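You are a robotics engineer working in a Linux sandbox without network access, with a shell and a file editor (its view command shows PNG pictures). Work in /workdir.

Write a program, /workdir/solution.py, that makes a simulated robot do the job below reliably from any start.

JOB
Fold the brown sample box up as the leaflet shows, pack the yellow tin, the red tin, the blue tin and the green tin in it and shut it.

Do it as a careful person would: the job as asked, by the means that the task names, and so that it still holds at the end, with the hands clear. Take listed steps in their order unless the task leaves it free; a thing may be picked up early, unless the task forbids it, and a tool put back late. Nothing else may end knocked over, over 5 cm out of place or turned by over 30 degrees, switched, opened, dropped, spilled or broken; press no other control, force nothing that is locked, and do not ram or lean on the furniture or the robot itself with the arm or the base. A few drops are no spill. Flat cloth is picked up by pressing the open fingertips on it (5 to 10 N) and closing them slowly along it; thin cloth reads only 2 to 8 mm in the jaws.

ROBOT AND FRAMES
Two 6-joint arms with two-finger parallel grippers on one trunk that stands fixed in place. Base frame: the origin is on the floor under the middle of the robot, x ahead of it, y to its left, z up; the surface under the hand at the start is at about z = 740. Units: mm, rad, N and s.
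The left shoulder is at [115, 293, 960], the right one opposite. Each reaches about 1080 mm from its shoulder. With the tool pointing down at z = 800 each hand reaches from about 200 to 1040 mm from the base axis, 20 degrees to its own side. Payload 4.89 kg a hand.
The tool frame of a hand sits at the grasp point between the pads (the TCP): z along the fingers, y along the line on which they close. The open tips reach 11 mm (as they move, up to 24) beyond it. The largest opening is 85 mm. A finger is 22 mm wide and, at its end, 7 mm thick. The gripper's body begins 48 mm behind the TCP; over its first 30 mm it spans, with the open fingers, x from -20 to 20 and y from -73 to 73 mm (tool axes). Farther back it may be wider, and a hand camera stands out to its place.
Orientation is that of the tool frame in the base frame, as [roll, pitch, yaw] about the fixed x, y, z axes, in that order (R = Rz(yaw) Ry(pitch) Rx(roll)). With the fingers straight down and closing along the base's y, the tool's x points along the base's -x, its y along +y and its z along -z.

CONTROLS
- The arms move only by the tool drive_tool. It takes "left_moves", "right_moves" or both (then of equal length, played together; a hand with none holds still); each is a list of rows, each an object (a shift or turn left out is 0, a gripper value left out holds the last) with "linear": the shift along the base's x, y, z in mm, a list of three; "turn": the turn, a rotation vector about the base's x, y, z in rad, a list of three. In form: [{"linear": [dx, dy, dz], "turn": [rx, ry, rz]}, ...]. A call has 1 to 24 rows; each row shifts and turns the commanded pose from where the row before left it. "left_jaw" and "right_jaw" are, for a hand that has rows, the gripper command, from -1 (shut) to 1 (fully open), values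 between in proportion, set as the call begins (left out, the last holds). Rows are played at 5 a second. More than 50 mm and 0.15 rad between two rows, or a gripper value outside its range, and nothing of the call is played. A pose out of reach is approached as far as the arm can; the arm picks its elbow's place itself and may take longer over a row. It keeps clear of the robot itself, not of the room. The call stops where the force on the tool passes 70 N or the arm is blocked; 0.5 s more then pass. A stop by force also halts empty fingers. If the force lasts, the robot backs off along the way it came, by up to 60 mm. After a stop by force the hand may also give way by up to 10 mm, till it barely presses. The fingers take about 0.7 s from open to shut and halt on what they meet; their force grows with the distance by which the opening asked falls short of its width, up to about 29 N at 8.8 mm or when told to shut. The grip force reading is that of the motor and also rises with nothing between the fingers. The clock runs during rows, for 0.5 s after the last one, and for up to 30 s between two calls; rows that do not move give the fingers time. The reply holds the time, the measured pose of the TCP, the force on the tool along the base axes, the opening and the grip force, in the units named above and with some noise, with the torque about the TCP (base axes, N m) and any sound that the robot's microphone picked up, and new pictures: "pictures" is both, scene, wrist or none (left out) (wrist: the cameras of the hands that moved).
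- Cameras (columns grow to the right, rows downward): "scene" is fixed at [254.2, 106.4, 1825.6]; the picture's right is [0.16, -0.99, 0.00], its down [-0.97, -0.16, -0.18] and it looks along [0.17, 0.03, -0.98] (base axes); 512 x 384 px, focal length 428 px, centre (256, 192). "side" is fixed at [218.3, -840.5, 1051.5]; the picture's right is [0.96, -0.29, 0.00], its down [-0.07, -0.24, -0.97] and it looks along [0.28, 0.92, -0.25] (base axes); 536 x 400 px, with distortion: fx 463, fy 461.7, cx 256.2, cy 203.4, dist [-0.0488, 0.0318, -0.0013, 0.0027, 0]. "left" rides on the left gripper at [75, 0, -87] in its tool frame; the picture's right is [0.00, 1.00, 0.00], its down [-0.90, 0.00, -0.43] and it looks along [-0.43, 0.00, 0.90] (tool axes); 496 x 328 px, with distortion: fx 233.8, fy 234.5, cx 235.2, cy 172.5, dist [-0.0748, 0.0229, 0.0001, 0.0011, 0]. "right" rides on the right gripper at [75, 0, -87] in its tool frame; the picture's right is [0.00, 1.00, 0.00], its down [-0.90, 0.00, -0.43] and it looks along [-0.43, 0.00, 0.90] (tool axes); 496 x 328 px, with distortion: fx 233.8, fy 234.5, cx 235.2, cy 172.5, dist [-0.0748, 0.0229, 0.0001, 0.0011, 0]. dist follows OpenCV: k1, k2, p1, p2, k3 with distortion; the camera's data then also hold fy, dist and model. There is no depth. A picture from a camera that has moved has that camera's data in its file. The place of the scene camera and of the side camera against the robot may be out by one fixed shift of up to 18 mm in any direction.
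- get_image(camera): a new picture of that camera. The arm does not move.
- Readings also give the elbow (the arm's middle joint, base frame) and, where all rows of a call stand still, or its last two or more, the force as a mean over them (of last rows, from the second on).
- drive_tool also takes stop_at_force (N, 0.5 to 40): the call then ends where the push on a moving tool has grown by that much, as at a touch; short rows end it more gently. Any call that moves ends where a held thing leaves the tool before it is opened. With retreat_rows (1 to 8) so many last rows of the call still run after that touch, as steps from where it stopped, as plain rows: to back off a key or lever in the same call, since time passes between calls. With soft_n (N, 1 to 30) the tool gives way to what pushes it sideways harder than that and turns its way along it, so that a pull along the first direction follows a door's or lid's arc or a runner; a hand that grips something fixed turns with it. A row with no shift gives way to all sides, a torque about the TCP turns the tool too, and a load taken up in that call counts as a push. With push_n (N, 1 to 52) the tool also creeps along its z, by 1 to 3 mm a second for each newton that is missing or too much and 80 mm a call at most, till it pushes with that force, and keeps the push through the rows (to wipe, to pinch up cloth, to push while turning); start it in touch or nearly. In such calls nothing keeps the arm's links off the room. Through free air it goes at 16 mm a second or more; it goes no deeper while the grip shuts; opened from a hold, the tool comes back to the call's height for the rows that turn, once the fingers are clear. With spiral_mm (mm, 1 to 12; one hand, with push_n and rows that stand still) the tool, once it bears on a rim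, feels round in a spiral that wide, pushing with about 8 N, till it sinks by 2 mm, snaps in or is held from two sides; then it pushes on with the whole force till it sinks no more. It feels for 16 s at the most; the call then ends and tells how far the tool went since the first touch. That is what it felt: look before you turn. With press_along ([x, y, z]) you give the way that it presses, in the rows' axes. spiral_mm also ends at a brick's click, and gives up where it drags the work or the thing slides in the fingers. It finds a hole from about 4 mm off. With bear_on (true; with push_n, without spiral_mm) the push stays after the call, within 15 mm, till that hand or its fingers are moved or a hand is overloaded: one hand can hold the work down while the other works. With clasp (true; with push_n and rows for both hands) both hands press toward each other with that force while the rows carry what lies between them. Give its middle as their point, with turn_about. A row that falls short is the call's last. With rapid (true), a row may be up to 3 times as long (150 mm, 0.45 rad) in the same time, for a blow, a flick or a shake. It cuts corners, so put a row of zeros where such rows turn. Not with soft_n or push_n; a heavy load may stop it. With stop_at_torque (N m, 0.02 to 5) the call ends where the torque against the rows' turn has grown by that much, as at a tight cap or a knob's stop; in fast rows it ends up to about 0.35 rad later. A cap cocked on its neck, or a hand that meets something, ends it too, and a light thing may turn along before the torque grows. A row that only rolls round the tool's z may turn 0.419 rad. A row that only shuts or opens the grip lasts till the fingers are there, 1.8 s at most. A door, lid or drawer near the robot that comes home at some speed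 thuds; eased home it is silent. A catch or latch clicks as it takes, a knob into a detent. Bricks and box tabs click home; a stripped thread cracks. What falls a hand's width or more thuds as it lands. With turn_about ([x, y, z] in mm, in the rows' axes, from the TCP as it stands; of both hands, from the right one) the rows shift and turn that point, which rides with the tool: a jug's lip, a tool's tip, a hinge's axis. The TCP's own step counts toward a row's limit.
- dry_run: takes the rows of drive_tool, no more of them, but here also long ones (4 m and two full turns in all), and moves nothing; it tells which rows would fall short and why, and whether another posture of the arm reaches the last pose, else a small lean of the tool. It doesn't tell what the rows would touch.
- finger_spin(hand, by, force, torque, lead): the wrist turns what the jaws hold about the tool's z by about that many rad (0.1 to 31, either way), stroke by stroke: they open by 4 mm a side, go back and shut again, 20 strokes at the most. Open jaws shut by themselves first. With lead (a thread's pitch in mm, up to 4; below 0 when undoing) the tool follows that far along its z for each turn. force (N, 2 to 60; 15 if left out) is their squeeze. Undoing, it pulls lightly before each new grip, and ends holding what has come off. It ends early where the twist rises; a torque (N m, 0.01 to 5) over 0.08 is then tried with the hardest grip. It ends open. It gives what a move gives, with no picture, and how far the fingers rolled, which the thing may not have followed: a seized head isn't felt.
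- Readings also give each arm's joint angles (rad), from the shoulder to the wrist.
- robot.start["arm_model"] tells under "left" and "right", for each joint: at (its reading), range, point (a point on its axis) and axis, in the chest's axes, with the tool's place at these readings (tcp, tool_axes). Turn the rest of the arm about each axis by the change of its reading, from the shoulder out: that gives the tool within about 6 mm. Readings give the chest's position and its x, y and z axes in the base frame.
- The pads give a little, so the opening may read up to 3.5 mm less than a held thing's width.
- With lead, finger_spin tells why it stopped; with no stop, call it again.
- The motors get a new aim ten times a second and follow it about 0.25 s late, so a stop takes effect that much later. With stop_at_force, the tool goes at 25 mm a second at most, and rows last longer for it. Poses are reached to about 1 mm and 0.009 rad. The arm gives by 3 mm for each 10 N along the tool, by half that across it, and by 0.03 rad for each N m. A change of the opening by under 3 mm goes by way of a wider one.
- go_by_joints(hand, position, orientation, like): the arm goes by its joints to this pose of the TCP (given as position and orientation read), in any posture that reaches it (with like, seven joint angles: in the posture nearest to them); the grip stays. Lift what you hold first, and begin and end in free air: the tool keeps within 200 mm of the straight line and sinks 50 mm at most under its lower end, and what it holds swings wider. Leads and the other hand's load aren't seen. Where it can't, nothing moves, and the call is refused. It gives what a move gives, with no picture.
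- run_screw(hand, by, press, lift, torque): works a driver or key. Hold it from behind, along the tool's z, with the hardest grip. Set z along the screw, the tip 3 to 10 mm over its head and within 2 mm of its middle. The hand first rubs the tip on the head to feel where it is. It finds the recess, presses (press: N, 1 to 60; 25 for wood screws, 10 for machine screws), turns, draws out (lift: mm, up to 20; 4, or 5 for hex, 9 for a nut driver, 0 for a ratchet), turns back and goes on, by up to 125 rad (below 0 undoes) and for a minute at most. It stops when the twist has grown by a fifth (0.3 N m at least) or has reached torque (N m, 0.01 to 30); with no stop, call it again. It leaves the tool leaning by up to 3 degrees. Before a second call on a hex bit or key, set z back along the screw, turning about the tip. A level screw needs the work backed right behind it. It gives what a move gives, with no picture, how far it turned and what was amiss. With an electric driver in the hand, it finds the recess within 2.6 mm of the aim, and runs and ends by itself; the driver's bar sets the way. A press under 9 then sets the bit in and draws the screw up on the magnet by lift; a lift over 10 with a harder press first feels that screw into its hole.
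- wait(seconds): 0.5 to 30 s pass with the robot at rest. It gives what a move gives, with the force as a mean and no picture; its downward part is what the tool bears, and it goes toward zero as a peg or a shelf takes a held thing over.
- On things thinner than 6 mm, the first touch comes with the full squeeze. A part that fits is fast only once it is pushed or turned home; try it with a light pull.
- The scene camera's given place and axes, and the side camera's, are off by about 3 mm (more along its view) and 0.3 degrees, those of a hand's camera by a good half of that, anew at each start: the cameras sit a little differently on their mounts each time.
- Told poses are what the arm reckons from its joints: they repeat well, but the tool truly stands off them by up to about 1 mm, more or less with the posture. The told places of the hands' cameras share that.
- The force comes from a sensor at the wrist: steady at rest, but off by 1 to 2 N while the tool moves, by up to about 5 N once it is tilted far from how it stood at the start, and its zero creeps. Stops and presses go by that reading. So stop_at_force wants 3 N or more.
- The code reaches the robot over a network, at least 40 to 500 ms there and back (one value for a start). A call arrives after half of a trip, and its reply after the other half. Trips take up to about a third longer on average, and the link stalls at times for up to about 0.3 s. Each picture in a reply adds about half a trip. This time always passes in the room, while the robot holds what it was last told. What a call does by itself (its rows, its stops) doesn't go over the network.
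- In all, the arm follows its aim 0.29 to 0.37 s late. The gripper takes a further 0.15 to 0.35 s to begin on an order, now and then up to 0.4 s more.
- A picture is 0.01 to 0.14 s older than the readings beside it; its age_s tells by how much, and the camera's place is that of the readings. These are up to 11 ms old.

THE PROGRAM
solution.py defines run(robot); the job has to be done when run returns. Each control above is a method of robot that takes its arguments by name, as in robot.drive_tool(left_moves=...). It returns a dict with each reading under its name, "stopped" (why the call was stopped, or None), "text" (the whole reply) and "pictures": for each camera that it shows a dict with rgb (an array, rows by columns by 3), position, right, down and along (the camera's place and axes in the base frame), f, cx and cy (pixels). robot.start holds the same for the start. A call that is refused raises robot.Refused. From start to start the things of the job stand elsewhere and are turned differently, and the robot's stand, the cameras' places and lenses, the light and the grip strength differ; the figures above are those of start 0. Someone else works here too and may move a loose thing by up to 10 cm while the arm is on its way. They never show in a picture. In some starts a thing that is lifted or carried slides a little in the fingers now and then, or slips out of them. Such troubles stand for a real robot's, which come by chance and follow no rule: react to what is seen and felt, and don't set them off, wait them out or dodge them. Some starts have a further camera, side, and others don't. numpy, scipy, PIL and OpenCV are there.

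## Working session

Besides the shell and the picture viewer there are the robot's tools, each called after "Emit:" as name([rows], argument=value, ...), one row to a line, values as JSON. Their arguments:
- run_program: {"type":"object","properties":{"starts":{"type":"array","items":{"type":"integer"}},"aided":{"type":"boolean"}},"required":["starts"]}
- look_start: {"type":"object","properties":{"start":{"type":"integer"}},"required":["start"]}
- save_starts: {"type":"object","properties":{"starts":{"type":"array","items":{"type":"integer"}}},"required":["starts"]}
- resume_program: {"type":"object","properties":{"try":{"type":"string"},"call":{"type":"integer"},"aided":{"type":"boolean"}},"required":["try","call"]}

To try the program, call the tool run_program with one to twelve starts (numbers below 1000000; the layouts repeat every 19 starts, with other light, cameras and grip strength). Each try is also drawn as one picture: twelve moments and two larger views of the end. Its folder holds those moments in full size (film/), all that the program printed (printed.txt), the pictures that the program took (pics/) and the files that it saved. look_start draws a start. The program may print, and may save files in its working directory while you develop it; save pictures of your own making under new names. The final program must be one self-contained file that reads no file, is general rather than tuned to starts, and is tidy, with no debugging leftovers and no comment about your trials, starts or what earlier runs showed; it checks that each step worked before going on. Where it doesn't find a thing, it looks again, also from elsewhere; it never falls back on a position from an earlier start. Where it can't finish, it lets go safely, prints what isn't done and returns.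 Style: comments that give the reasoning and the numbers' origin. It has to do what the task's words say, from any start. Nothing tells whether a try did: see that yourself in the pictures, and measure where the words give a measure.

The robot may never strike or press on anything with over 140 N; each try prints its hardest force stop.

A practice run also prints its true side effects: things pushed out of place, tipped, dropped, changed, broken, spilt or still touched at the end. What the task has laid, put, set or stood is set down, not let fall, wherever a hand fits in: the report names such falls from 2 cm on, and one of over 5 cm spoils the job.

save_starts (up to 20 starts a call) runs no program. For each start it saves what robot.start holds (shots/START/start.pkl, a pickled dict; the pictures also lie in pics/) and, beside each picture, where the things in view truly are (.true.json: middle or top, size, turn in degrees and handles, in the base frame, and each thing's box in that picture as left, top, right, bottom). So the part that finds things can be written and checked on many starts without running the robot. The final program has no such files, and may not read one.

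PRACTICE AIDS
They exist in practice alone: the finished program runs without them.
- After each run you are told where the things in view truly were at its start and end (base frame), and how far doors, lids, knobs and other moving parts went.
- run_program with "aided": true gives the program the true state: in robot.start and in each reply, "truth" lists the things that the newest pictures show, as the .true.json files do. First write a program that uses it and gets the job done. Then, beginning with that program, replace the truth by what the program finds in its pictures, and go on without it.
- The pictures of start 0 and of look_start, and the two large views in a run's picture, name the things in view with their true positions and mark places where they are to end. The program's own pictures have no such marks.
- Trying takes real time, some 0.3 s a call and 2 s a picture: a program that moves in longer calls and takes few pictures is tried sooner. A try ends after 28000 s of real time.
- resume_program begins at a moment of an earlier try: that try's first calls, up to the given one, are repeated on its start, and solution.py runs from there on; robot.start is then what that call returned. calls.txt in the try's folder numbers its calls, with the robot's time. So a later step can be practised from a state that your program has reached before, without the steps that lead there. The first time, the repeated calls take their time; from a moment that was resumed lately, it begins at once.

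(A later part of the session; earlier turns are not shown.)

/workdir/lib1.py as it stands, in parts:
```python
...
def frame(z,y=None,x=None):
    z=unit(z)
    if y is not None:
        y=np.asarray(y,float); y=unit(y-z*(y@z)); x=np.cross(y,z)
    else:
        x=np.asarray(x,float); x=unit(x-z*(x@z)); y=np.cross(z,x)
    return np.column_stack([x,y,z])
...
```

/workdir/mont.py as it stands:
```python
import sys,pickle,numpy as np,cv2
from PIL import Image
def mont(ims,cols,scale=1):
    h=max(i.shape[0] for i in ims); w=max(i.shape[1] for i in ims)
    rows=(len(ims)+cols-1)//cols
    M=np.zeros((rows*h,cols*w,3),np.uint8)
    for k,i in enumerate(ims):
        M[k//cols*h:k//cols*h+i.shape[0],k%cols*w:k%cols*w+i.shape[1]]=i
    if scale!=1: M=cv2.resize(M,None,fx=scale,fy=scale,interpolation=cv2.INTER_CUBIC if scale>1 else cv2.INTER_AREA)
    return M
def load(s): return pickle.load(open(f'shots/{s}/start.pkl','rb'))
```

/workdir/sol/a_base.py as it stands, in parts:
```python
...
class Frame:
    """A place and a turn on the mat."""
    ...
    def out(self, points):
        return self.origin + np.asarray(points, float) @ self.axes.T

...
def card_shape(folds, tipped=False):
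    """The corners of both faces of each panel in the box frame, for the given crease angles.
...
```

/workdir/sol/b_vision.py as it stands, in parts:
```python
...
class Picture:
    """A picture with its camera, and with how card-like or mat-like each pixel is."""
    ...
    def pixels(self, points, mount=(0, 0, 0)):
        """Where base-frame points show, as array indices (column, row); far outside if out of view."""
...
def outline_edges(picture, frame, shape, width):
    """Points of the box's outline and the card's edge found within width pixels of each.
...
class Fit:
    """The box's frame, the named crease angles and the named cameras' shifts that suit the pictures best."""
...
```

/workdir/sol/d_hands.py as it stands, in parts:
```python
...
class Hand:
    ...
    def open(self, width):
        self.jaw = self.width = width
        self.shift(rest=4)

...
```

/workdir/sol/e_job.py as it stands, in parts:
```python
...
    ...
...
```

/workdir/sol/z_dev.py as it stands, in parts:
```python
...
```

```bash
cd /workdir && head -c 29000 sol/e_job.py
```

```text
# ---------------------------------------------------------------- the job

class Stage:
    """What a part of the job needs of the box's place, in the box frame.

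    spots are (X, Y, free radius) on the mat; left and right are the (X, Y) over which those wrists work.
    """

    def __init__(self, angles, spots, left, right):
        self.angles, self.spots, self.work = angles, spots, {'left': left, 'right': right}

    def margin(self, job, places, angle):
        """By how many mm the tightest need is met, with the box's origin at each of the places."""
        def at(x, y):
            return places + (rz(angle) @ [x, y, 0])[:2]

        return np.min([job.mat.room(at(x, y)) - radius for x, y, radius in self.spots]
                      + [hand.reach(at(x, y)) for hand in job.hands for x, y in self.work[hand.name]], 0)

    def best_frame(self, job):
        """The box's present frame if that will do, else a near one with room to spare."""
        here = job.box.origin[:2]
        if self.angles[0] - 2 <= job.box.angle <= self.angles[-1] + 2 and self.margin(job, here, job.box.angle) > 3:
            return job.box
        places = np.mgrid[330:680:5, -400:100:5].reshape(2, -1).T.astype(float)
        scores = np.array([np.minimum(self.margin(job, places, a), 25) - 0.02 * np.linalg.norm(places - here, axis=1)
                           for a in self.angles])
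        a, k = np.unravel_index(scores.argmax(), scores.shape)
        return Frame(*places[k], self.angles[a])


# The fingers come down some 20 beyond each free edge, and lie low in front of the front wall to roll it.
FRONT_STAGE = Stage((-10, -5, 0, 5, 10),
                    [(s * x, y, r) for s in (1, -1) for x, y, r in
                     [(150, 0, 25), (132, 126, 10), (0, 195, 25), (40, 250, 10), (121, -223, 5), (66, -285, 5)]],
                    left=[(-150, -25), (87, 118), (-87, 118), (0, 195), (87, 0)], right=[(150, 25), (47, 0), (0, -225)])
# Turned a little to the left, the box keeps the right wrist out of line with its elbow when the tool lies level.
BACK_STAGE = Stage((5, 10),
                   [(s * x, y, r) for s in (1, -1) for x, y, r in
                    [(86, 69, 20), (0, 110, 10), (140, -183, 25), (0, -305, 25), (40, -390, 5)]] + [(165, -183, 10)],
                   left=[(-140, -183), (-60, -183), (48, 65), (-48, 65)], right=[(-87, -113), (140, -183), (0, -330), (0, 65)])

FRONT_WALL = 65.5  # Y of the middle of the finished front wall, which is 9.5 thick
SLOTS = [(32, -26), (-32, -26), (32, 21), (-32, 21)]  # for the tins: clear of where the wings and the flap come down


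class Job(Arms):
    def __init__(self, robot):
        super().__init__(robot)
        self.hands = (self.left, self.right)
        self.folds, self.tipped = dict.fromkeys(PANELS, 0.0), False  # the card's state, as last seen
        self.mounts = {}  # how far each camera sits off its told place
        self.mat = None
        self.packed = {}

    # ------------------------------------------------------------ looking

    def picture(self, camera):
        return Picture(self.robot.get_image(camera=camera)['pictures'][camera], camera, self.mounts.get(camera, (0, 0, 0)))

    def survey(self):
        """Finds the blank, the cameras' true places and the free part of the mat."""
        pictures = self.search()
        # Seen from opposite sides, a camera's error moves the blank opposite ways, so both can be worked out.
        close = []
        for hand in self.hands:
            for yaw in (-90 * hand.side, 90 * hand.side):
                hand.travel(self.box.out([0, -56, 0]) * [1, 1, 0] + [0, -30 * sin(yaw), 190], tool(yaw), 190, 85, BASE)
                close.append(self.picture(hand.name))
            self.stand_by(hand, away=400)
        fits = [self.fit([picture]) for picture in close]
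        self.box = fits[-1].frame
        if max(fit.frame.gap(self.box) for fit in fits) > 14:
            raise Trouble('the blank was moved while it was being measured')
        fit = Fit(close, self.box, {}, cameras=('left', 'right'))
        if not fit.good:
            raise Trouble('the blank is not seen clearly')
        self.box, self.mounts = fit.frame, fit.mounts
        scene = self.picture('scene')
        self.mounts['scene'] = scene.axes @ (self.box.origin - self.fit([scene]).frame.origin)
        pictures = [Picture(p.data, p.name, self.mounts[p.name]) for p in [scene] + pictures + close]
        self.mat = Mat(pictures, self.box, card_shape({}))

    def search(self):
        """Seeks the box all over the bench and at any turn, with the hands aside. Gives the pictures taken."""
        self.drive({hand: hand.route(np.array([470, y, 300]), tool(), 300, BASE) for hand, y in zip(self.hands, (280, -520))}, rest=1)
        pictures = [self.picture(camera) for camera in ('scene', 'left', 'right')]
        shape = card_shape(self.folds, self.tipped)
        for picture in pictures:
            frame = search_box(picture, shape, Frame(480, -150, 0), np.array([260, 420]), np.arange(0, 360, 4))
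            fit = Fit([picture], frame, self.folds, self.tipped)
            if fit.hits > 40 and fit.share > 0.55:
                self.box = fit.frame
                return pictures
        raise Trouble('the box is not to be seen')

    def fit(self, pictures, creases=()):
        """The best fit of the box where it was, or up to 120 mm from there, and lying either way."""
        fits = []
        for tipped in [self.tipped] + [not self.tipped] * int(self.folds['back wall'] > 15 and not self.packed):
            found = search_box(pictures[0], card_shape(self.folds, tipped), self.box, 120, np.arange(-30, 31, 3))
            for frame in [self.box] + [found] * int(found.gap(self.box) > 12):
                folds = dict(self.folds)
                for name in creases:
                    folds[name] = search_fold(pictures, frame, folds, tipped, name)
                fits.append(Fit(pictures, frame, folds, tipped, creases))
        return max(fits, key=lambda fit: fit.hits * fit.share * (1.2 if fit is fits[0] else 1))

    def look(self, hand, *creases):
        """Finds the box and the named creases' angles with a hand's camera. Tells how far the box was off."""
        pictures = [self.picture(hand.name)]
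        fit = self.fit(pictures, creases)
        if not fit.good:
            hand.shift(z=120, rest=2)
            pictures.insert(0, self.picture(hand.name))
            hand.shift(z=-120)
            fit = self.fit(pictures, creases)
        if not fit.good:
            raise Lost('the box is not seen where it was')
        gap = fit.frame.gap(self.box)
        self.box, self.folds, self.tipped = fit.frame, fit.folds, fit.tipped
        return gap

    def view(self, hand, *creases):
        """Looks at the box from the hand's own end, where the other hand and the raised panels hide least."""
        toward = self.toward(hand)
        y, z = {1: (-110, 190), -1: (-270, 150)}[toward] if self.tipped else (85 * toward, max(130, self.over()))
        hand.travel(np.array([0, y, z]), tool(-90 * toward), self.over())
        return self.look(hand, *creases)

    # ------------------------------------------------------------ getting about

    def toward(self, hand):
        """1 if the box's front is toward the hand's arm, else -1."""
        return hand.side * (1 if abs(self.box.angle) < 90 else -1)

    def over(self):
        """A height at which the fingertips clear the card."""
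        return max(80, max(corners[:, 2].max() for corners in card_shape(self.folds, self.tipped)) + 30)

    def stand_by(self, *hands, away=250):
        for hand in hands:
            hand.lift_off()
        height = max(150, self.over())
        self.drive({hand: hand.route(np.array([470, self.box.y + hand.side * away, height]), tool(-90 * hand.side), height, BASE)
                    for hand in hands})

    def let_go(self):
        """Frees both hands from whatever they were doing and takes them out of the way."""
        for hand in self.hands:
            if not hand.pressing:
                hand.sync()
                if hand.jaw == 0:
                    hand.open(min(hand.read('width') + 18, 85))
        for hand in sorted(self.hands, key=lambda hand: bool(hand.pressing)):
            hand.lift_off()
            hand.shift(z=max(self.over() - hand.tip()[2], 0), step=20)
        self.stand_by(*self.hands)

    def hold(self, holder, spot, axes, *creases):
        """Holds the card to the mat at a spot, while the other hand's camera tells where it lies."""
        worker = self.other(holder)
        if holder.pressing == spot and f'{holder.name}_still pressing with' in self.reply:
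            return
        self.stand_by(*self.hands)
        for _ in range(3):
            holder.travel(np.array([*spot, 70]), axes, self.over(), width=25)
            if self.view(worker, *creases) < 25:
                break
            self.stand_by(worker)
        holder.move([(np.array([*spot, 20]), axes)], step=25, rest=2)
        holder.press(spot, 30)  # on the mat (friction 0.35) this holds well against the 10 N of prying
        if self.look(worker, *creases) > 15:
            raise Trouble('the box was moved as the hand came down')

    def take_wall(self, hand, spot, axes, least, most):
        """Pinches a standing wall from above."""
        for _ in range(3):
            hand.travel(np.array([*spot, max(110, self.over())]), axes, self.over(), width=36)
            if self.look(hand) < 25:
                break
        hand.move([(np.array([*spot, z]), axes) for z in (62, 16)], step=25)
        hand.pinch(least, most, 'wall')

    def place_box(self, stage, spot, yaw, least, most):
        """Takes the box by a standing wall to a place that suits the stage."""
        for _ in range(3):
            goal = stage.best_frame(self)
            if goal.gap(self.box) < 12:
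                return
            swing = wrap(goal.angle - self.box.angle)
            grip = np.array([*spot, 16])

            def ease(choice):
                hand, yaw = choice
                start, end = self.box.out(grip), goal.out(grip)
                first = wrap(yaw + self.box.angle, hand.mid_yaw(start))
                return min(hand.reach(start), hand.reach(end), 3 * (170 - abs(first - hand.mid_yaw(start))),
                           3 * (170 - abs(first + swing - hand.mid_yaw(end))))

            hand, grip_yaw = max([(hand, y) for hand in self.hands for y in (yaw, yaw + 180)], key=ease)
            # A small turn is made with the card gliding on the mat. A big one needs more room than there is between
            # the leaflet and the robot's bench, so it is made above them, over the widest part of the mat.
            aloft = abs(swing) > 60
            self.stand_by(*self.hands, away=450 if aloft else 300)
            self.take_wall(hand, spot, tool(grip_yaw), least, most)
            middle = np.array([0, -56, 0])
            start, end = (np.array([*frame.out(middle)[:2], self.box.angle + a]) for frame, a in ((self.box, 0), (goal, swing)))
            legs = [start] + [np.array([*self.mat.widest, a]) for a in (start[2], end[2]) if aloft] + [end]
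            frames = [Frame(*step).shifted(*-middle[:2]) for a, b in zip(legs, legs[1:])
                      for step in np.linspace(a, b, 2 + int(abs(b[2] - a[2]) / 6))]
            lift = 190 if aloft else 3
            try:
                self.drive({hand: [hand.poses([(grip + lift * UP, tool(grip_yaw))], frame=frame)[0] for frame in frames]}, step=20)
                self.box = goal
            finally:
                hand.shift(z=-lift, step=12, rest=2)
            hand.open(36)
            hand.shift(z=self.over() + 20, step=30, rest=1)
            self.look(hand)
        raise Trouble('the box does not get to a place with room to fold it')

    # ------------------------------------------------------------ folding

    def first_side(self):
        """The side that is best folded where the blank lies: there must be mat beside it, within a hand's reach."""
        def ease(s):
            edge = self.box.out([s * 150, 0, 0])
            return min(self.mat.room(edge), max(hand.reach(edge) for hand in self.hands) / 2)

        return max((1, -1), key=ease)

    def fold_side(self, s):
        """Leaflet step 2. Card springs back by some 55 degrees, less the longer it is held."""
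        side = 'side', s
        worker = max(self.hands, key=lambda hand: hand.reach(self.box.out([s * 150, 0, 0])))
        holder = self.other(worker)
        toward = self.toward(holder)
        self.hold(holder, (-20 * s, 42 * toward), tool(-90 * toward, 45 * toward), side)
        flap = Flap(worker, (s * 86.5, 25 * toward), (s, 0), 48, tool(0 if abs(self.box.angle) < 90 else 180))
        worker.travel(*flap.point(56, 40), self.over(), width=30)
        if self.folds[side] < 24:
            flap.pry(62)
        self.folds[side] = 84
        flap.fold(148, 33, 10, -30 * toward)  # any farther and the ears, lying on the flat walls, would be bent back
        self.folds.update({('front ear', s): -6, ('back ear', s): -6})
        self.view(worker, side)
        if self.folds[side] < 80:  # on a side that leans out, the ear stands in the inner wall's way
            raise Trouble('the side does not stand upright')

    def fold_ear(self, hand, end, s):
        """Pinches an ear near its tip and rolls it round its upright crease, far enough past square to stay there."""
        ear = ('front ear' if end > 0 else 'back ear'), s
        radius = 52 if end > 0 else 47
        start = self.folds[ear] if self.folds[ear] > 20 else 0

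        def point(angle, z=16, out=0):
            return (np.array([s * (87.5 + out - radius * sin(angle)), end * (66 + radius * cos(angle)), z]),
                    tool(s * end * (angle - 90)))

        hand.travel(*point(start, 65, 5), self.over(), width=40)
        hand.move([point(start, 16, 5)], step=25)
        hand.jaw = hand.width = 0.0
        hand.move([point(start, 16, 5), point(start)], rest=4)
        hand.check_grip(1, 7, 'ear')
        self.folds[ear] = 86
        hand.move([point(a) for a in np.arange(163, start, -8)[::-1]], rest=10)
        hand.check_grip(1, 7, 'ear')
        hand.move([point(a) for a in np.linspace(155, 86, 10)])
        hand.open(20)
        self.view(hand, ear)
        if self.folds[ear] < 65:
            raise Trouble('the ear does not stay in')

    def fold_front_ear(self, s):
        """Leaflet step 3."""
        self.hold(self.right, (0, -40), tool(90, -45), ('front ear', s))
        self.fold_ear(self.left, 1, s)

    def raise_front_wall(self):
        """Leaflet step 4. A push would only bend the inner wall, so that is pinched and carries the front wall up."""
        hand = self.left
        self.hold(self.right, (0, -40), tool(90, -45), 'front wall')
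        if self.folds['front wall'] > 30:
            return
        flap = Flap(hand, (0, 121), (0, 1), 49, tool(-90))
        hand.travel(*flap.point(57, 40), self.over(), width=10)
        flap.pry(50)  # leaves the edge some 12 mm over the mat

        def point(wall, inner, out=0, up=0):
            """22 along the inner wall, for the front wall's and the inner wall's slopes."""
            return (np.array([0, 69 + flap.length - 49 + 52 * cos(wall) + 22 * cos(inner) + out,
                              2.2 + 52 * sin(wall) + 22 * sin(inner) + up]), tool(0, 90 - inner))

        hand.shift(z=50)
        hand.move([point(0, 45, 32, 50)], width=30)
        hand.move([point(0, 45, 32), point(0, 45)], step=15)
        hand.pinch(1, 7, 'inner wall')
        self.folds.update({'front wall': 44, 'wall top': 11, 'inner wall': 6})
        hand.move([point(a, 45 + 0.65 * a) for a in range(5, 90, 6)], step=10, rest=4)
        hand.move([point(a, a + 18) for a in range(80, 45, -8)], step=10)
        hand.move([point(48, 66)] * 3 + [point(48, 66, 18, 42)], width=40, step=20)
        self.view(hand, 'front wall')
        if self.folds['front wall'] < 30:
            raise Trouble('the front wall does not stay up')

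    def roll_inner_wall(self):
        """Leaflet step 5. One finger backs the front wall; the other rolls the inner wall over the ears and down."""
        hand = self.left
        self.hold(self.right, (0, -40), tool(90, -45))

        def go(jaw, stations, **options):
            """A station is Y and z of the outer fingertip, the tool's lean and the opening that the jaws will have."""
            hand.jaw = hand.width = jaw
            self.drive({hand: [hand.poses([(np.array([0, y, z]), tool(0, lean))], (0, width / 2), width=width)[0]
                               for y, z, lean, width in stations]}, **options)

        hand.travel(np.array([0, 170, 120]), tool(0, 35), self.over(), width=60)
        go(60, [(190, 50, 60, 60)])
        go(60, [(165, 14, 60, 60), (120, 14, 60, 60), (85, 26, 60, 60), (70, 33, 60, 60), (70, 33, 58, 46)], step=8)
        go(46, [(70, 33, 58, 46), (70, 33, 52, 46), (70, 33, 46, 34)], rest=2)
        go(34, [(70, 32, lean, 34) for lean in (44, 37, 30, 23)], step=6, rest=2)
        go(34, [(70, 30, lean, 34) for lean in (15, 7, 0)] + [(70, 22, 0, 34)], step=6, rest=2)
        go(24, [(70, 20, 0, 26), (70, 15, 0, 24)], rest=3)
        self.folds.update({'front wall': 90, 'wall top': 90, 'inner wall': 90})
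        for s in (1, -1):
            self.folds.update({('side', s): 90, ('front ear', s): 90})
        # The tabs drag on the floor on their way to the slots. Rising as they squeeze, the fingers take the load off them.
        self.clicks = 0
        for _ in range(4):
            hand.move([(np.array([0, FRONT_WALL, z]), tool()) for z in (13, 13, 14, 15, 16, 17, 18, 19)], width=0, rest=2)
            if hand.read('width') < 11.5:
                break
            hand.open(24)
        hand.check_grip(7, 11.5, 'finished front wall')
        hand.open(30)
        hand.move([(np.array([0, FRONT_WALL, 64]), tool())], step=25)
        hand.move([(np.array([0, FRONT_WALL, 62]), tool(-90))], width=10, rest=2)
        hand.touch(16, 'top of the front wall')
        hand.shift(z=-7, step=3, rest=3)  # about 20 N, at the arm's 3 mm for 10 N
        hand.shift(z=30)
        self.view(hand)
        if self.clicks < 2:
            raise Trouble('the tabs have not clicked into their slots')

    def fold_back_ear(self, s):
        """Leaflet step 6. The left hand holds the front wall at the corner that is out of the right hand's way."""
        self.stand_by(self.right)
        self.take_wall(self.left, (-48 * s, FRONT_WALL), tool(), 7, 12)
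        self.view(self.right, ('back ear', s))
        self.fold_ear(self.right, -1, s)
        self.left.open(30)
        self.left.shift(z=70, step=30)

    def wall_point(self, angle, up=0):
        """The grip on the front wall with the floor tipped up by the angle."""
        return BACK_CREASE + rx(angle) @ [0, 69 + FRONT_WALL, 14.7 + up], tool(0, -angle)

    def fold_back_wall(self):
        """Leaflet step 7. Tipping the tray upright creases the back wall while the mat keeps the lid straight."""
        hand = self.right
        self.stand_by(*self.hands, away=300)
        self.take_wall(hand, (0, FRONT_WALL), tool(), 7, 12)
        hand.move([self.wall_point(a) for a in np.linspace(5, 93, 16)], rest=10)
        hand.check_grip(7, 12, 'front wall')
        # The crease springs back to about 36 degrees. Let go there, the box stays on its lid, ready for the wings.
        hand.move([self.wall_point(a) for a in np.linspace(85, 36, 8)], rest=1)
        self.folds['back wall'], self.tipped = 36, True
        hand.open(34)
        hand.move([self.wall_point(36, 70)], step=25)
        self.view(hand, 'back wall')
        if not self.tipped or self.folds['back wall'] < 22:
            raise Trouble('the back wall is not creased')

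    def hold_lid(self, holder, crease):
        if holder is self.left:  # leaning less, to stay over the tipped tray
            self.hold(holder, (0, -160), tool(90, 30), crease)
        else:
            self.hold(holder, (40, -200), tool(90, -45), crease)

    def fold_wing(self, s):
        """Leaflet step 8. A wing has to lean in a little, or it would land on the side as the lid shuts."""
        wing = 'wing', s
        worker = self.right if s > 0 else self.left
        self.hold_lid(self.other(worker), wing)
        yaw = worker.possible_yaw(90 + 90 * s, [s * 100, -190, 0])  # the camera on the outer side, clear of the other hand
        flap = Flap(worker, (s * 82, -183), (s, 0), 39.5, tool(yaw))
        worker.travel(*flap.point(48, 40), self.over(), width=10)
        if self.folds[wing] < 24:
            flap.pry(62)
        self.folds[wing] = 97
        flap.fold(180, 29, 2, -20 if s > 0 else 0)
        self.view(worker, wing)
        if self.folds[wing] < 88:
            raise Trouble('the wing does not stay in')

    def fold_flap(self):
        """Leaflet step 9. Only the flap's spring against the front wall keeps the lid shut, so it is not overbent."""
        self.hold_lid(self.left, 'flap')
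        flap = Flap(self.right, (0, -245), (0, -1), 40, tool(90))
        self.right.travel(*flap.point(48, 40), self.over(), width=10)
        if self.folds['flap'] < 24:
            flap.pry(62)
        self.folds['flap'] = 60
        flap.fold(114, 29, 0.5, 0)
        self.view(self.right, 'flap')
        if self.folds['flap'] < 45:
            raise Trouble('the flap does not stay in')

    def right_tray(self):
        """Sets the tray down on its floor again."""
        hand = self.left
        self.stand_by(*self.hands, away=330)
        self.view(hand, 'back wall')
        if self.tipped:
            angle = self.folds['back wall']
            hand.travel(*self.wall_point(angle, 75), self.over() + 20, width=36)
            hand.move([self.wall_point(angle, 5)], step=25)
            hand.jaw = hand.width = 0.0
            hand.move([self.wall_point(a) for a in np.linspace(angle, 0, 7)], rest=2)
            hand.check_grip(7, 12, 'front wall')
            self.tipped = False
            hand.open(30)
            self.view(hand, 'back wall')
        if self.tipped:
            raise Trouble('the tray does not stay on its floor')

    # ------------------------------------------------------------ packing

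    def tins_in(self, picture, middle, half):
        """The places of the tins that the picture shows near middle."""
        found = {colour: find_tin(picture, colour, middle, half) for colour in TIN_HUES}
        return {colour: place for colour, (score, place) in found.items() if score > 0.78}

    def seek_tin(self, colour):
        """Where a tin is: asks the scene camera, then the left hand's camera from several places along the mat."""
        hand = self.left
        for y in (None, 250, 50, -150, 400):
            if y is not None:
                hand.travel(np.array([430, y, 260]), tool(), 260, frame=BASE)
            tins = self.tins_in(self.picture('scene' if y is None else 'left'), np.array([480, -50]), np.array([320, 520]))
            if colour in tins:
                return tins[colour]
        raise Trouble(f'the {colour} tin is not to be seen')

    def tin_grip(self, place, others):
        """The tool's yaw and lean for a tin: clear of its neighbours, and leaning out where it stands near the arm's foot."""
        out = place[:2] - self.left.foot
        lean = np.degrees(np.arcsin(np.clip((350 - np.linalg.norm(out)) / 260, 0, 0.4)))  # the wrist is 260 from the tips

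        def room(yaw):
            fingers = [place + side * rz(yaw)[:, 1] for side in (-34, 34)]
            return min([np.linalg.norm(finger - other) for finger in fingers for other in others] + [36])

        yaw = max(heading(out) + np.array([0, -30, 30, -60, 60, -90]), key=room)
        return rz(yaw - self.box.angle + 90) @ tool(-90, -lean), lean

    def pack_tin(self, colour, slot):
        hand = self.left
        place = self.seek_tin(colour)
        for _ in range(3):
            hand.travel(self.box.into(place) + 100 * UP, self.tin_grip(place, [])[0], 100, width=56)
            tins = self.tins_in(self.picture('left'), place, 150)
            if colour not in tins:
                raise Trouble(f'the {colour} tin is not where it was seen')
            place, expected = tins.pop(colour), place
            if np.linalg.norm(place - expected) < 25:
                break
        axes, lean = self.tin_grip(place, tins.values())
        low = 13 + 11 * sin(lean)
        at = self.box.into(place)
        hand.move([(at + z * UP, axes) for z in (60, 34)], step=25, rest=1)
        hand.move([(at + low * UP, axes)], step=5, stop_at_force=8)
        hand.pinch(34, 44, f'{colour} tin')
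        hand.travel(np.array([*slot, low + 60]), tool(-90, -lean), low + 60)
        hand.check_grip(34, 44, f'{colour} tin')
        hand.shift(z=-46, step=20, rest=2)
        hand.touch(24, "box's floor")
        hand.open(50)
        hand.shift(z=90, step=30)
        self.packed[colour] = slot
        self.view(hand)

    # ------------------------------------------------------------ shutting

    def shut_lid(self):
        """Leaflet step 10. The right hand's open jaws take back wall and lid round together; the left tucks the flap in."""
        front, back = self.left, self.right
        self.stand_by(back, away=330)
        self.view(front, 'back wall')
        leaning = tool(-90, 45)
        front.travel(np.array([0, FRONT_WALL - 7.8, 68]), leaning, 110, width=60)
        front.press('front wall', 22)

        def upper(place, pitch=35):
            return back.poses([(place, tool(0, pitch - 90))], (0, 42.5))[0]

        def lower(pitch):
            """The lower fingertip against the upright back wall; the upper one, 85 away, rides on the lid."""
            return back.poses([(np.array([0, -70.3, 29]), tool(0, pitch - 90))], (0, -42.5))[0]

        def tuck(y, z):
            return front.poses([(np.array([0, y, z]), leaning)], (-11, 0))[0]

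        back.travel(np.array([0, -284, 135]), tool(0, -55), self.over(), width=85)
        self.drive({back: [upper(np.array([0, -240, 95]))]})
        sweep = (30, 165), (37, 160), (45, 155), (55, 148), (65, 140), (75, 132), (85, 124), (90, 119)
        self.drive({back: [upper(BACK_CREASE + rx(-a) @ [0, -r, -CARD / 2]) for a, r in sweep]}, step=12, rest=2)
        lid_crease = BACK_CREASE + 48 * UP
        self.drive({back: [upper(lid_crease + rx(a) @ [0, 70, CARD / 2]) for a in range(84, 44, -6)] + [lower(35), lower(40)]},
                   step=10, rest=2)
        self.folds.update({'back wall': 90, 'lid': 90, 'flap': 88})
        front.lift_off()
        front.move([(np.array([0, 115, 70]), leaning)])
        self.drive({back: [lower(pitch) for pitch in (44, 48, 52)]}, rest=2)
        self.drive({front: [tuck(100, 95), tuck(72, 85), tuck(60, 76), tuck(54, 70)]}, step=8, rest=2)
        self.drive({back: [lower(pitch) for pitch in (54, 56, 58, 60, 62)],
                    front: [tuck(54, 70), tuck(54, 69), tuck(54, 68), tuck(55, 68), tuck(57, 68)]}, rest=2)
        self.drive({front: [tuck(110, 90)]})
        self.drive({back: [lower(pitch) for pitch in (66, 69, 72, 74, 75)]}, rest=3)
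        back.shift(y=-70, z=110)
        self.stand_by(back)
        self.wait(3)
        self.view(front, 'back wall', 'lid')
        if self.folds['back wall'] + self.folds['lid'] < 174:
            raise Trouble('the lid is not shut')

    # ------------------------------------------------------------ the whole

    def steps(self):
        yield 'find the blank', self.survey
        first = self.first_side()
        yield 'fold the first side up', lambda: self.fold_side(first)
        yield 'make room for the front', lambda: self.place_box(FRONT_STAGE, (88 * first, -30), 90, 1, 7)
        yield 'fold the second side up', lambda: self.fold_side(-first)
        yield 'fold the near front ear in', lambda: self.fold_front_ear(-1)
        yield 'fold the far front ear in', lambda: self.fold_front_ear(1)
        yield 'fold the front wall up', self.raise_front_wall
        yield 'roll the inner wall over', self.roll_inner_wall
        yield 'make room for the back', lambda: self.place_box(BACK_STAGE, (0, FRONT_WALL), 0, 7, 12)
        yield 'fold the far back ear in', lambda: self.fold_back_ear(1)
        yield 'fold the near back ear in', lambda: self.fold_back_ear(-1)
        yield 'fold the back wall up', self.fold_back_wall
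        yield 'fold the near wing in', lambda: self.fold_wing(-1)
        yield 'fold the far wing in', lambda: self.fold_wing(1)
        yield 'fold the flap in', self.fold_flap
        yield 'set the tray down', self.right_tray
        for colour, slot in zip(TIN_HUES, SLOTS):
            yield f'pack the {colour} tin', lambda: self.pack_tin(colour, slot)
        yield 'shut the lid', self.shut_lid

    def attempt(self, name, step):
        for _ in range(3):
            try:
                step()
                return True
            except (Tr
```

```bash
cd /workdir && tail -c 1500 sol/e_job.py; cat sol/z_dev.py; cat mk lg ed.py tv.py; ls; ls tries 2>/dev/null | tail; cat show.py
```

```text
self.place_box(BACK_STAGE, (0, FRONT_WALL), 0, 7, 12)
        yield 'fold the far back ear in', lambda: self.fold_back_ear(1)
        yield 'fold the near back ear in', lambda: self.fold_back_ear(-1)
        yield 'fold the back wall up', self.fold_back_wall
        yield 'fold the near wing in', lambda: self.fold_wing(-1)
        yield 'fold the far wing in', lambda: self.fold_wing(1)
        yield 'fold the flap in', self.fold_flap
        yield 'set the tray down', self.right_tray
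        for colour, slot in zip(TIN_HUES, SLOTS):
            yield f'pack the {colour} tin', lambda: self.pack_tin(colour, slot)
        yield 'shut the lid', self.shut_lid

    def attempt(self, name, step):
        for _ in range(3):
            try:
                step()
                return True
            except (Trouble, self.robot.Refused) as trouble:
                print(f'Trying to {name}: {trouble}')
                try:
                    self.let_go()
                    if isinstance(trouble, Lost):
                        self.search()
                except (Trouble, self.robot.Refused) as trouble:
                    print(f'Letting go: {trouble}')
        return False


def run(robot):
    job = Job(robot)
    for name, step in job.steps():
        if not job.attempt(name, step):
            print(f'Not done: could not {name}, and so did none of the steps after it.')
            return
    job.stand_by(*job.hands, away=300)
    print('The box is folded, packed and shut.')


# ---- development wrapper (not part of the final program)
import inspect, pickle, base64, builtins, traceback, time as _time
np.set_printoptions(precision=1, suppress=True, linewidth=200)
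_log = open('log.txt', 'w')
def log(*a): _log.write(' '.join(str(x) for x in a) + '\n'); _log.flush()
def print(*a): log('!!', *a); builtins.print(*a)
SHORT={'left side':'S+','right side':'S-','left front ear':'fe+','right front ear':'fe-','front wall':'FW','wall top':'WT','inner wall':'IW','left back ear':'be+','right back ear':'be-','back wall':'BW','lid':'Lid','left lid wing':'w+','right lid wing':'w-','lid flap':'Fl'}
def short(k): return {'side':'S','front ear':'fe','back ear':'be','wing':'w'}[k[0]]+'+-'[k[1]<0] if isinstance(k,tuple) else SHORT.get(k,SHORT.get('lid '+k))
class Spy:
    def __init__(s, robot): s.r=robot; s.start=robot.start; s.Refused=robot.Refused; s.n=0; s.job=None; s.T={}; s.t=0
    def where(s):
        f=[x for x in inspect.stack(0)[2:] if x.function not in('drive','move','shift','<lambda>','attempt','run','<module>','wait','picture','<listcomp>','go')]
        return '/'.join('%s:%d'%(x.function,x.lineno) if k==0 else x.function for k,x in enumerate(f[:2]))
    def truth(s,r):
        T=r.get('truth')
        if not T: return
        for t in (T['things'] if isinstance(T,dict) else T): s.T[t['name'].replace('brown sample box ','')]=dict(t,at=s.n)
    def told(s):
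        o=[]; b=s.T.get('brown sample box')
        if b and b['at']>=s.n-1:
            c=np.array(b['centre']); 
            if b['tilt']>5: c=c-rz(b['yaw']+180)@(BACK_CREASE+rx(b['tilt'])@[0,69,0])
            o.append('err %s %.0f tilt %s;'%(s.job.box.into(c)[:2],wrap(b['yaw']+180-s.job.box.angle),b['tilt']))
        return ' '.join(o+['%s %.0f'%(v,s.T[k]['now']) for k,v in SHORT.items() if k in s.T and s.T[k]['at']>=s.n-1 and abs(s.T[k]['now'])>.7])
    def drive_tool(s,**k):
        s.n+=1; r=s.r.drive_tool(**k); j=s.job; j.reply=r; s.t=r['time']
        hs=[h for h in j.hands if h.name+'_moves' in k]
        snd=[l for l in r['text'].split('\n') if not l.startswith(('left','right','chest','time','stopped','stops so')) or 'out of reach' in l]
        st=str(r['stopped'] or '')
        log('#%d t%.0f %s'%(s.n,r['time'],s.where()),*['|%s %s F%s w%.1f'%(h.name[0],h.tip(),h.force().round().astype(int),h.read('width')) for h in hs],*['o%s'%h.force().round().astype(int) for h in j.hands if h not in hs and h.pressing],
            ('touch' if 'changed by' in st else 'left-tool' if 'held thing' in st else 'STOP '+st[:200]) if st else '',' '.join(snd)[:250])
        return r
    def wait(s,**k): s.n+=1; r=s.r.wait(**k); s.t=r['time']; return r
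    def get_image(s,**k):
        s.n+=1; r=s.r.get_image(**k); s.truth(r); s.t=r.get('time',s.t); return r
    def side(s,tag=''):
        if 'side' in s.start['pictures'] or RESUME:
            try: s.get_image(camera='side'); log('  T #%d'%s.n,tag,s.told())
            except Exception as e: log('no side',e)
_fit=Job.fit
def fit(self,pictures,creases=()):
    f=_fit(self,pictures,creases); old=self.box; self.box=f.frame; sp=self.robot
    log('  L #%d %s'%(sp.n,pictures[0].name),'(%.1f %.1f %.1f) gap %.1f n%d %.2f'%(f.frame.x,f.frame.y,f.frame.angle,f.frame.gap(old),f.hits,f.share),'' if f.good else 'BAD','tipped'*f.tipped,*['%s=%.0f~%.0f'%(short(c),f.folds[c],f.doubt[c]) for c in creases],'| T',sp.told())
    pickle.dump(dict(pics=[(p.data,p.name,self.mounts.get(p.name,(0,0,0))) for p in pictures],box=(old.x,old.y,old.angle),folds=self.folds,tipped=self.tipped,creases=creases,T=sp.T),open('look%03d.pkl'%sp.n,'wb'))
    self.box=old
    return f
Job.fit=fit
_tins=Job.tins_in
def tins_in(self,picture,middle,half):
    t=_tins(self,picture,middle,half); sp=self.robot
    log('  tins #%d %s'%(sp.n,picture.name),*['%s %s err %s'%(c,self.box.into(p)[:2],(np.array(sp.T[c+' tin']['centre'])-p) if c+' tin' in sp.T else '') for c,p in t.items()])
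    return t
Job.tins_in=tins_in
def run(robot):
    sp=Spy(robot); job=Job(sp); sp.job=job; skip=0
    if RESUME:
        st=pickle.loads(base64.b64decode(RESUME)); skip=st['k']; job.box=Frame(*st['box']); job.mat=Mat.__new__(Mat); job.mat.distance=cv2.imdecode(st['mat'],0)-60.; job.mat.widest=st['widest']
        for a in('folds','tipped','mounts','packed'): setattr(job,a,st[a])
        for h in job.hands: h.pose,h.jaw,h.width,h.pressing,h.zero=st[h.name]
        job.first_side=lambda:st['first']
    first=[0]; fs=job.first_side
    def first_side(): first[0]=fs(); return first[0]
    job.first_side=first_side
    try:
        for k,(name,step) in enumerate(job.steps()):
            if k<skip: continue
            if k>=STOP: break
            log('== %d %s (call %d, t %.0f)'%(k,name,sp.n,sp.t))
            if job.mat is not None:
                st=dict(k=k,first=first[0],box=(job.box.x,job.box.y,job.box.angle),mat=cv2.imencode('.png',np.clip(job.mat.distance+60,0,255).astype(np.uint8))[1],widest=job.mat.widest,**{a:getattr(job,a) for a in('folds','tipped','mounts','packed')},**{h.name:(h.pose,h.jaw,h.width,h.pressing,h.zero) for h in job.hands})
                pickle.dump(st,open('state%02d.pkl'%k,'wb'))
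            if k==1: log('mounts',job.mounts,'widest',job.mat.widest)
            ok=job.attempt(name,step)
            if SIDE and k>0 or not ok: sp.side()
            if not ok: print('Not done:',name); return
        job.stand_by(*job.hands,away=300); print('done' if STOP>30 else 'stopped early')
    except Exception:
        print(traceback.format_exc())
#!/bin/bash
# mk final | mk dev [STOP] [SIDE] [statefile]
cd /workdir
if [ $1 = final ]; then cat sol/[a-e]_*.py > solution.py; else
cat sol/[a-e]_*.py sol/z_dev.py > solution.py
echo "STOP=${2:-99}; SIDE=${3:-0}" >> solution.py
if [ -n "$4" ]; then echo "RESUME='$(base64 -w0 $4)'" >> solution.py; else echo "RESUME=None" >> solution.py; fi
[ -f extra.py ] && cat extra.py >> solution.py
fi
python -c "import ast;ast.parse(open('solution.py').read())"; wc -l solution.py
#!/bin/bash
# lg RUN START [from-step to-step]
cd /workdir; f=$(ls -d runs/$(printf %03d $1)_start$2)/log.txt
awk -v a=${3:-0} -v b=${4:-99} '/^==/{k=$2} k>=a&&k<=b' $f | sed 's/  */ /g; s/\[ /[/g; s/ \]/]/g; s/\. /  /g; s/\.\]/]/g; s/  */ /g'
def rep(f,*pairs):
    p='/workdir/sol/'+f; s=open(p).read()
    for a,b in zip(pairs[::2],pairs[1::2]):
        assert s.count(a)==1,(s.count(a),a); s=s.replace(a,b)
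    open(p,'w').write(s)
def between(f,a,b,new):
    p='/workdir/sol/'+f; s=open(p).read(); assert s.count(a)==1,(s.count(a),a); i=s.index(a); j=s.index(b,i+len(a)) if b else len(s)
    open(p,'w').write(s[:i]+new+s[j:])
import sys,time,json,glob
exec(open('sol/a_base.py').read()); exec(open('sol/b_vision.py').read())
from mont import *
def truth(s):
    T={}
    for f in glob.glob(f'shots/{s}/pics/*.true.json'):
        for t in json.load(open(f))['things']: T[t['name']]=t
    return T
def draw(p,fit,scale=2):
    im=cv2.resize(np.array(p.data['rgb']),None,fx=scale,fy=scale,interpolation=cv2.INTER_CUBIC)
    shape=card_shape(fit.folds,fit.tipped); m=fit.mounts.get(p.name,np.zeros(3))
    for c in shape:
        h=cv2.convexHull(((p.pixels(fit.frame.out(c),m)+.5)*scale*16-8).astype(np.int32)); cv2.polylines(im,[h],True,(0,0,255),1,cv2.LINE_AA,shift=4)
    for e in outline_edges(p,fit.frame,shape,3)[4]: cv2.circle(im,tuple(((e+.5)*scale).astype(int)),1,(255,0,0),-1)
    return im
if __name__=='__main__':
    ims=[]
    for s in range(19):
        st=load(s); b=truth(s)['brown sample box']; t0=time.process_time()
        p=Picture(st['pictures']['scene'],'scene')
        f=search_box(p,card_shape({}),Frame(480,-150,0),np.array([260,420]),np.arange(0,360,4)); t1=time.process_time()
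        a=Fit([p],f,{}); o='%d %.1fs %.2fs'%(s,t1-t0,time.process_time()-t1)
        def rep(a): return ' | d %5.1f %5.1f %5.1f n%3d %.2f %s'%(a.frame.x-b['centre'][0],a.frame.y-b['centre'][1],wrap(a.frame.angle-b['yaw']-180),a.hits,a.share,'ok' if a.good else 'BAD')
        q=Picture(st['pictures']['right'],'right'); g=search_box(q,card_shape({}),a.frame,120,np.arange(-30,31,3)); c=Fit([q],g,{})
        print(o,rep(a),rep(c))
        if s in(5,13): ims.append(draw(q,c,3)[:600])
    Image.fromarray(mont(ims,1)).save('v/a.png')
e1.py
e2.py
e3.py
e4.py
e5.py
ed.py
geo.py
lg
lib0.py
lib1.py
lst.py
mk
mk.sh
mock.py
mont.py
pics
runs
shots
show.py
sol
solution.py
st.py
start0
tv.py
tv2.py
tv3.py
tv4.py
v
# usage: show.py run cols scale pat[:x0,y0,x1,y1] ...
import sys,glob,re
from mont import *
run=sorted(glob.glob('runs/%03d_*'%int(sys.argv[1].split('.')[0])))[0] if sys.argv[1].isdigit() else sys.argv[1]
ims=[]
for a in sys.argv[4:]:
    pat,_,crop=a.partition(':')
    fs=sorted(glob.glob(f'{run}/film/*.png')) if pat=='film' else sorted(f for f in glob.glob(f'{run}/pics/*.png')+glob.glob(f'{run}/film/*.png')+glob.glob(f'{run}/*.png') if re.search(pat,f.split('/')[-1]))
    for f in fs:
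        if f.endswith('film.png'): continue
        i=np.array(Image.open(f).convert('RGB'))
        if crop: x0,y0,x1,y1=map(int,crop.split(',')); i=i[y0:y1,x0:x1]
        s=float(sys.argv[3]); i=cv2.resize(i,None,fx=s,fy=s,interpolation=cv2.INTER_CUBIC if s>1 else cv2.INTER_AREA)
        cv2.putText(i,f.split('/')[-1][:-4],(2,12),0,.45,(255,0,0),1); ims.append(i)
M=mont(ims,min(len(ims),int(sys.argv[2]))); Image.fromarray(M).save('v/a.png'); print(len(ims),M.shape)
```

```bash
cd /workdir && ls runs | tail -8; for s in 0 1 2 7 15 17; do echo "--- $s"; ./lg 31 $s | grep -E '^ L|!!' | cut -c1-150 | awk '{print}' | grep -E 'BAD|!!' | head -12; done
```

```text
029_start0
030_start0
031_start0
031_start1
031_start15
031_start17
031_start2
031_start7
--- 0
!! Trying to fold the second side up: the edge slipped off the fingers
!! Trying to fold the second side up: the edge slipped off the fingers
 L #131 left (470.3 -102.1 -7.2) gap 0.9 n102 0.69 BAD fe-=85~18 | T err [0.5 1.2] 0 tilt 0; S+ 83 S- 84 fe- 86
 L #342 left (457.3 -99.2 6.5) gap 1.0 n89 0.58 BAD | T err [-0.2 1.2] -1 tilt 0; S+ 90 S- 89 FW 90 WT 82 IW 97 be- 89 Lid -1 w+ 98 w- 98 Fl 58
 L #345 left (457.3 -99.1 6.5) gap 0.8 n167 0.61 BAD | T err [-0.1 1.1] -0 tilt 0; WT 82 be+ 89 be- 89 BW 37 Lid -1 w+ 98 w- 98 Fl 58
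!! Trying to pack the yellow tin: the box is not seen where it was
!! Trying to pack the yellow tin: the yellow tin is not to be seen
!! Trying to pack the yellow tin: the yellow tin is not to be seen
!! Not done: pack the yellow tin
--- 1
 L #27 left (546.2 -184.7 -30.5) gap 0.1 n114 0.69 BAD S-=-1~1 | T err [0.4 1] -1 tilt 0;
 L #46 left (548.3 -185.4 -31.1) gap 3.8 n102 0.69 BAD S-=84~0 | T err [0.4 0.7] 0 tilt 0; S- 82
 L #95 left (502.4 -257.6 10.2) gap 0.9 n99 0.70 BAD fe-=-1~0 | T err [1.1 2.4] -0 tilt 0; S+ 84 S- 82
 L #108 left (502.2 -257.8 10.5) gap 1.5 n103 0.69 BAD fe-=84~18 | T err [1.1 1.6] -1 tilt 0; S+ 84 S- 83 fe- 86
 L #121 left (502.3 -257.6 10.7) gap 0.6 n107 0.70 BAD fe+=88~17 | T err [1 1.4] 0 tilt 0; S+ 84 S- 83 fe+ 86 fe- 86
!! Trying to roll the inner wall over: the tabs have not clicked into their slots
!! Trying to roll the inner wall over: the left hand does not hold the finished front wall: its jaws read 28.5 mm
!! Trying to roll the inner wall over: the tabs have not clicked into their slots
!! Not done: roll the inner wall over
--- 2
 L #18 right (354.2 -144.5 145.2) gap 7.8 n108 0.62 BAD | T 
 L #18 right (353.6 -146.9 146.0) gap 7.5 n119 0.64 BAD | T 
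 L #23 right (352.0 -147.0 145.7) gap 1.8 n112 0.68 BAD S-=2~1 | T err [-0.6 0.8] 0 tilt 0;
 L #30 right (352.0 -147.0 145.8) gap 0.7 n111 0.67 BAD S-=2~1 | T err [-0.5 0.8] 0 tilt 0;
 L #49 right (352.0 -146.7 145.7) gap 0.7 n100 0.67 BAD S-=83~0 | T err [-0.7 1.1] 0 tilt 0; S- 84 fe- -4 be- -4
 L #52 right (352.4 -146.3 145.6) gap 0.5 n186 0.69 BAD S-=83~0 | T err [-0.6 1.6] 0 tilt 0; S- 84 be- -4
!! Trying to fold the first side up: the box is not seen where it was
 L #65 right (352.7 -146.5 145.6) gap 1.4 n97 0.66 BAD S-=83~0 | T err [-0.3 1.6] 0 tilt 0; S- 84 fe- -4 be- -4
 L #72 right (352.4 -146.6 145.6) gap 0.3 n101 0.67 BAD S-=83~0 | T err [-0.5 1.4] 0 tilt 0; S- 84 fe- -4 be- -4
 L #83 right (353.0 -146.7 146.3) gap 2.2 n97 0.63 BAD S-=85~0 | T err [0.1 1.6] -0 tilt 0; S- 86 fe- -9 be- -8
 L #86 right (352.9 -146.5 146.3) gap 2.2 n189 0.69 BAD S-=85~0 | T err [-0 1.7] -0 tilt 0; S- 86 be- -8
!! Trying to fold the first side up: the box is not seen where it was
--- 7
 L #18 left (416.5 -209.1 -27.7) gap 17.7 n111 0.66 BAD | T 
 L #18 left (418.1 -205.5 -27.5) gap 18.3 n107 0.69 BAD | T 
 L #18 right (421.5 -207.8 -28.1) gap 22.4 n83 0.52 BAD | T 
 L #18 right (417.8 -207.1 -27.7) gap 18.0 n99 0.58 BAD | T 
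!! Trying to find the blank: the blank is not seen clearly
 L #39 left (416.6 -209.2 -27.7) gap 17.9 n112 0.67 BAD | T 
 L #39 left (418.1 -205.6 -27.5) gap 18.4 n109 0.69 BAD | T 
 L #39 right (421.8 -207.6 -28.1) gap 22.7 n80 0.51 BAD | T 
 L #39 right (416.5 -209.8 -27.7) gap 17.8 n88 0.53 BAD | T 
!! Trying to find the blank: the blank is not seen clearly
 L #60 left (416.4 -208.9 -27.7) gap 17.6 n111 0.66 BAD | T 
 L #60 right (421.7 -207.7 -28.1) gap 22.6 n82 0.51 BAD | T 
--- 15
 L #80 left (409.8 -80.5 -0.2) gap 4.2 n103 0.68 BAD S-=84~0 | T err [-0.8 0.5] 0 tilt 0; S+ 83 S- 84 fe- -5 be- -5
 L #89 left (409.8 -80.8 -0.3) gap 0.5 n104 0.69 BAD fe-=-6~0 | T err [-0.8 0.8] 0 tilt 0; S+ 83 S- 84 fe- -5 be- -5
!! Trying to roll the inner wall over: the tabs have not clicked into their slots
!! Trying to roll the inner wall over: the left hand does not hold the finished front wall: its jaws read 34.7 mm
!! Trying to roll the inner wall over: the left hand does not hold the finished front wall: its jaws read 34.7 mm
!! Not done: roll the inner wall over
--- 17
 L #43 right (488.7 -263.9 -16.4) gap 0.4 n88 0.63 BAD S+=85~0 | T err [0.3 0] 0 tilt 0; S+ 84 fe+ -1 be+ -1
 L #46 right (488.7 -263.8 -16.4) gap 0.2 n165 0.65 BAD S+=85~0 | T err [0.4 -0.1] 0 tilt 0; S+ 84 fe+ -1 be+ -1
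!! Trying to fold the first side up: the box is not seen where it was
 L #59 right (488.8 -263.5 -16.4) gap 2.6 n97 0.65 BAD S+=85~0 | T err [0.3 -0.4] 0 tilt 0; S+ 84 fe+ -1 be+ -1
 L #62 right (488.7 -263.7 -16.4) gap 2.4 n175 0.66 BAD S+=84~0 | T err [0.4 -0.3] 0 tilt 0; S+ 84 fe+ -1 be+ -1
!! Trying to fold the first side up: the box is not seen where it was
 L #73 right (488.9 -263.6 -16.3) gap 2.5 n94 0.64 BAD S+=84~0 | T err [0.2 -0.4] 0 tilt 0; S+ 84 fe+ -1 be+ -1
 L #76 right (488.8 -263.5 -16.3) gap 2.4 n173 0.65 BAD S+=84~0 | T err [0.3 -0.5] 0 tilt 0; S+ 84 fe+ -1 be+ -1
!! Trying to fold the first side up: the box is not seen where it was
!! Not done: fold the first side up
```

```bash
cd /workdir && cat > tl.py <<'E'
# overlay of a saved look: tl.py run_start:call ...
import sys,pickle,glob
from tv import *
def load_look(tag):
    r,c=tag.split(':'); run,st=r.split('_')
    d=pickle.load(open('runs/%03d_start%s/look%03d.pkl'%(int(run),st,int(c)),'rb'))
    d['P']=[Picture(*p) for p in d['pics']]; return d
def draw2(p,fit,scale=2):
    im=cv2.resize(np.array(p.data['rgb']),None,fx=scale,fy=scale,interpolation=cv2.INTER_CUBIC)
    shape=card_shape(fit.folds,fit.tipped)
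    for c in shape:
        h=cv2.convexHull(((p.pixels(fit.frame.out(c))+.5)*scale*16-8).astype(np.int32)); cv2.polylines(im,[h],True,(0,0,255),1,cv2.LINE_AA,shift=4)
    for e in outline_edges(p,fit.frame,shape,3)[4]: cv2.circle(im,tuple(((e+.5)*scale).astype(int)),2,(255,0,0),-1)
    return im
if __name__=='__main__':
    ims=[]
    for t in sys.argv[1:]:
        d=load_look(t); f=Fit(d['P'],Frame(*d['box']),d['folds'],d['tipped'],d['creases']); p=d['P'][0]
        print(t,f.hits,f.share)
        ims+=[draw2(p,f),cv2.resize(np.dstack([p.card*255,p.mat*255,0*p.mat]).astype(np.uint8),None,fx=2,fy=2,interpolation=0)]
    Image.fromarray(mont(ims,2)).save('v/a.png')
E
python tl.py 31_17:43 31_2:49
```

```text
31_17:43 88 0.6285714285714286
31_2:49 100 0.6666666666666666
```

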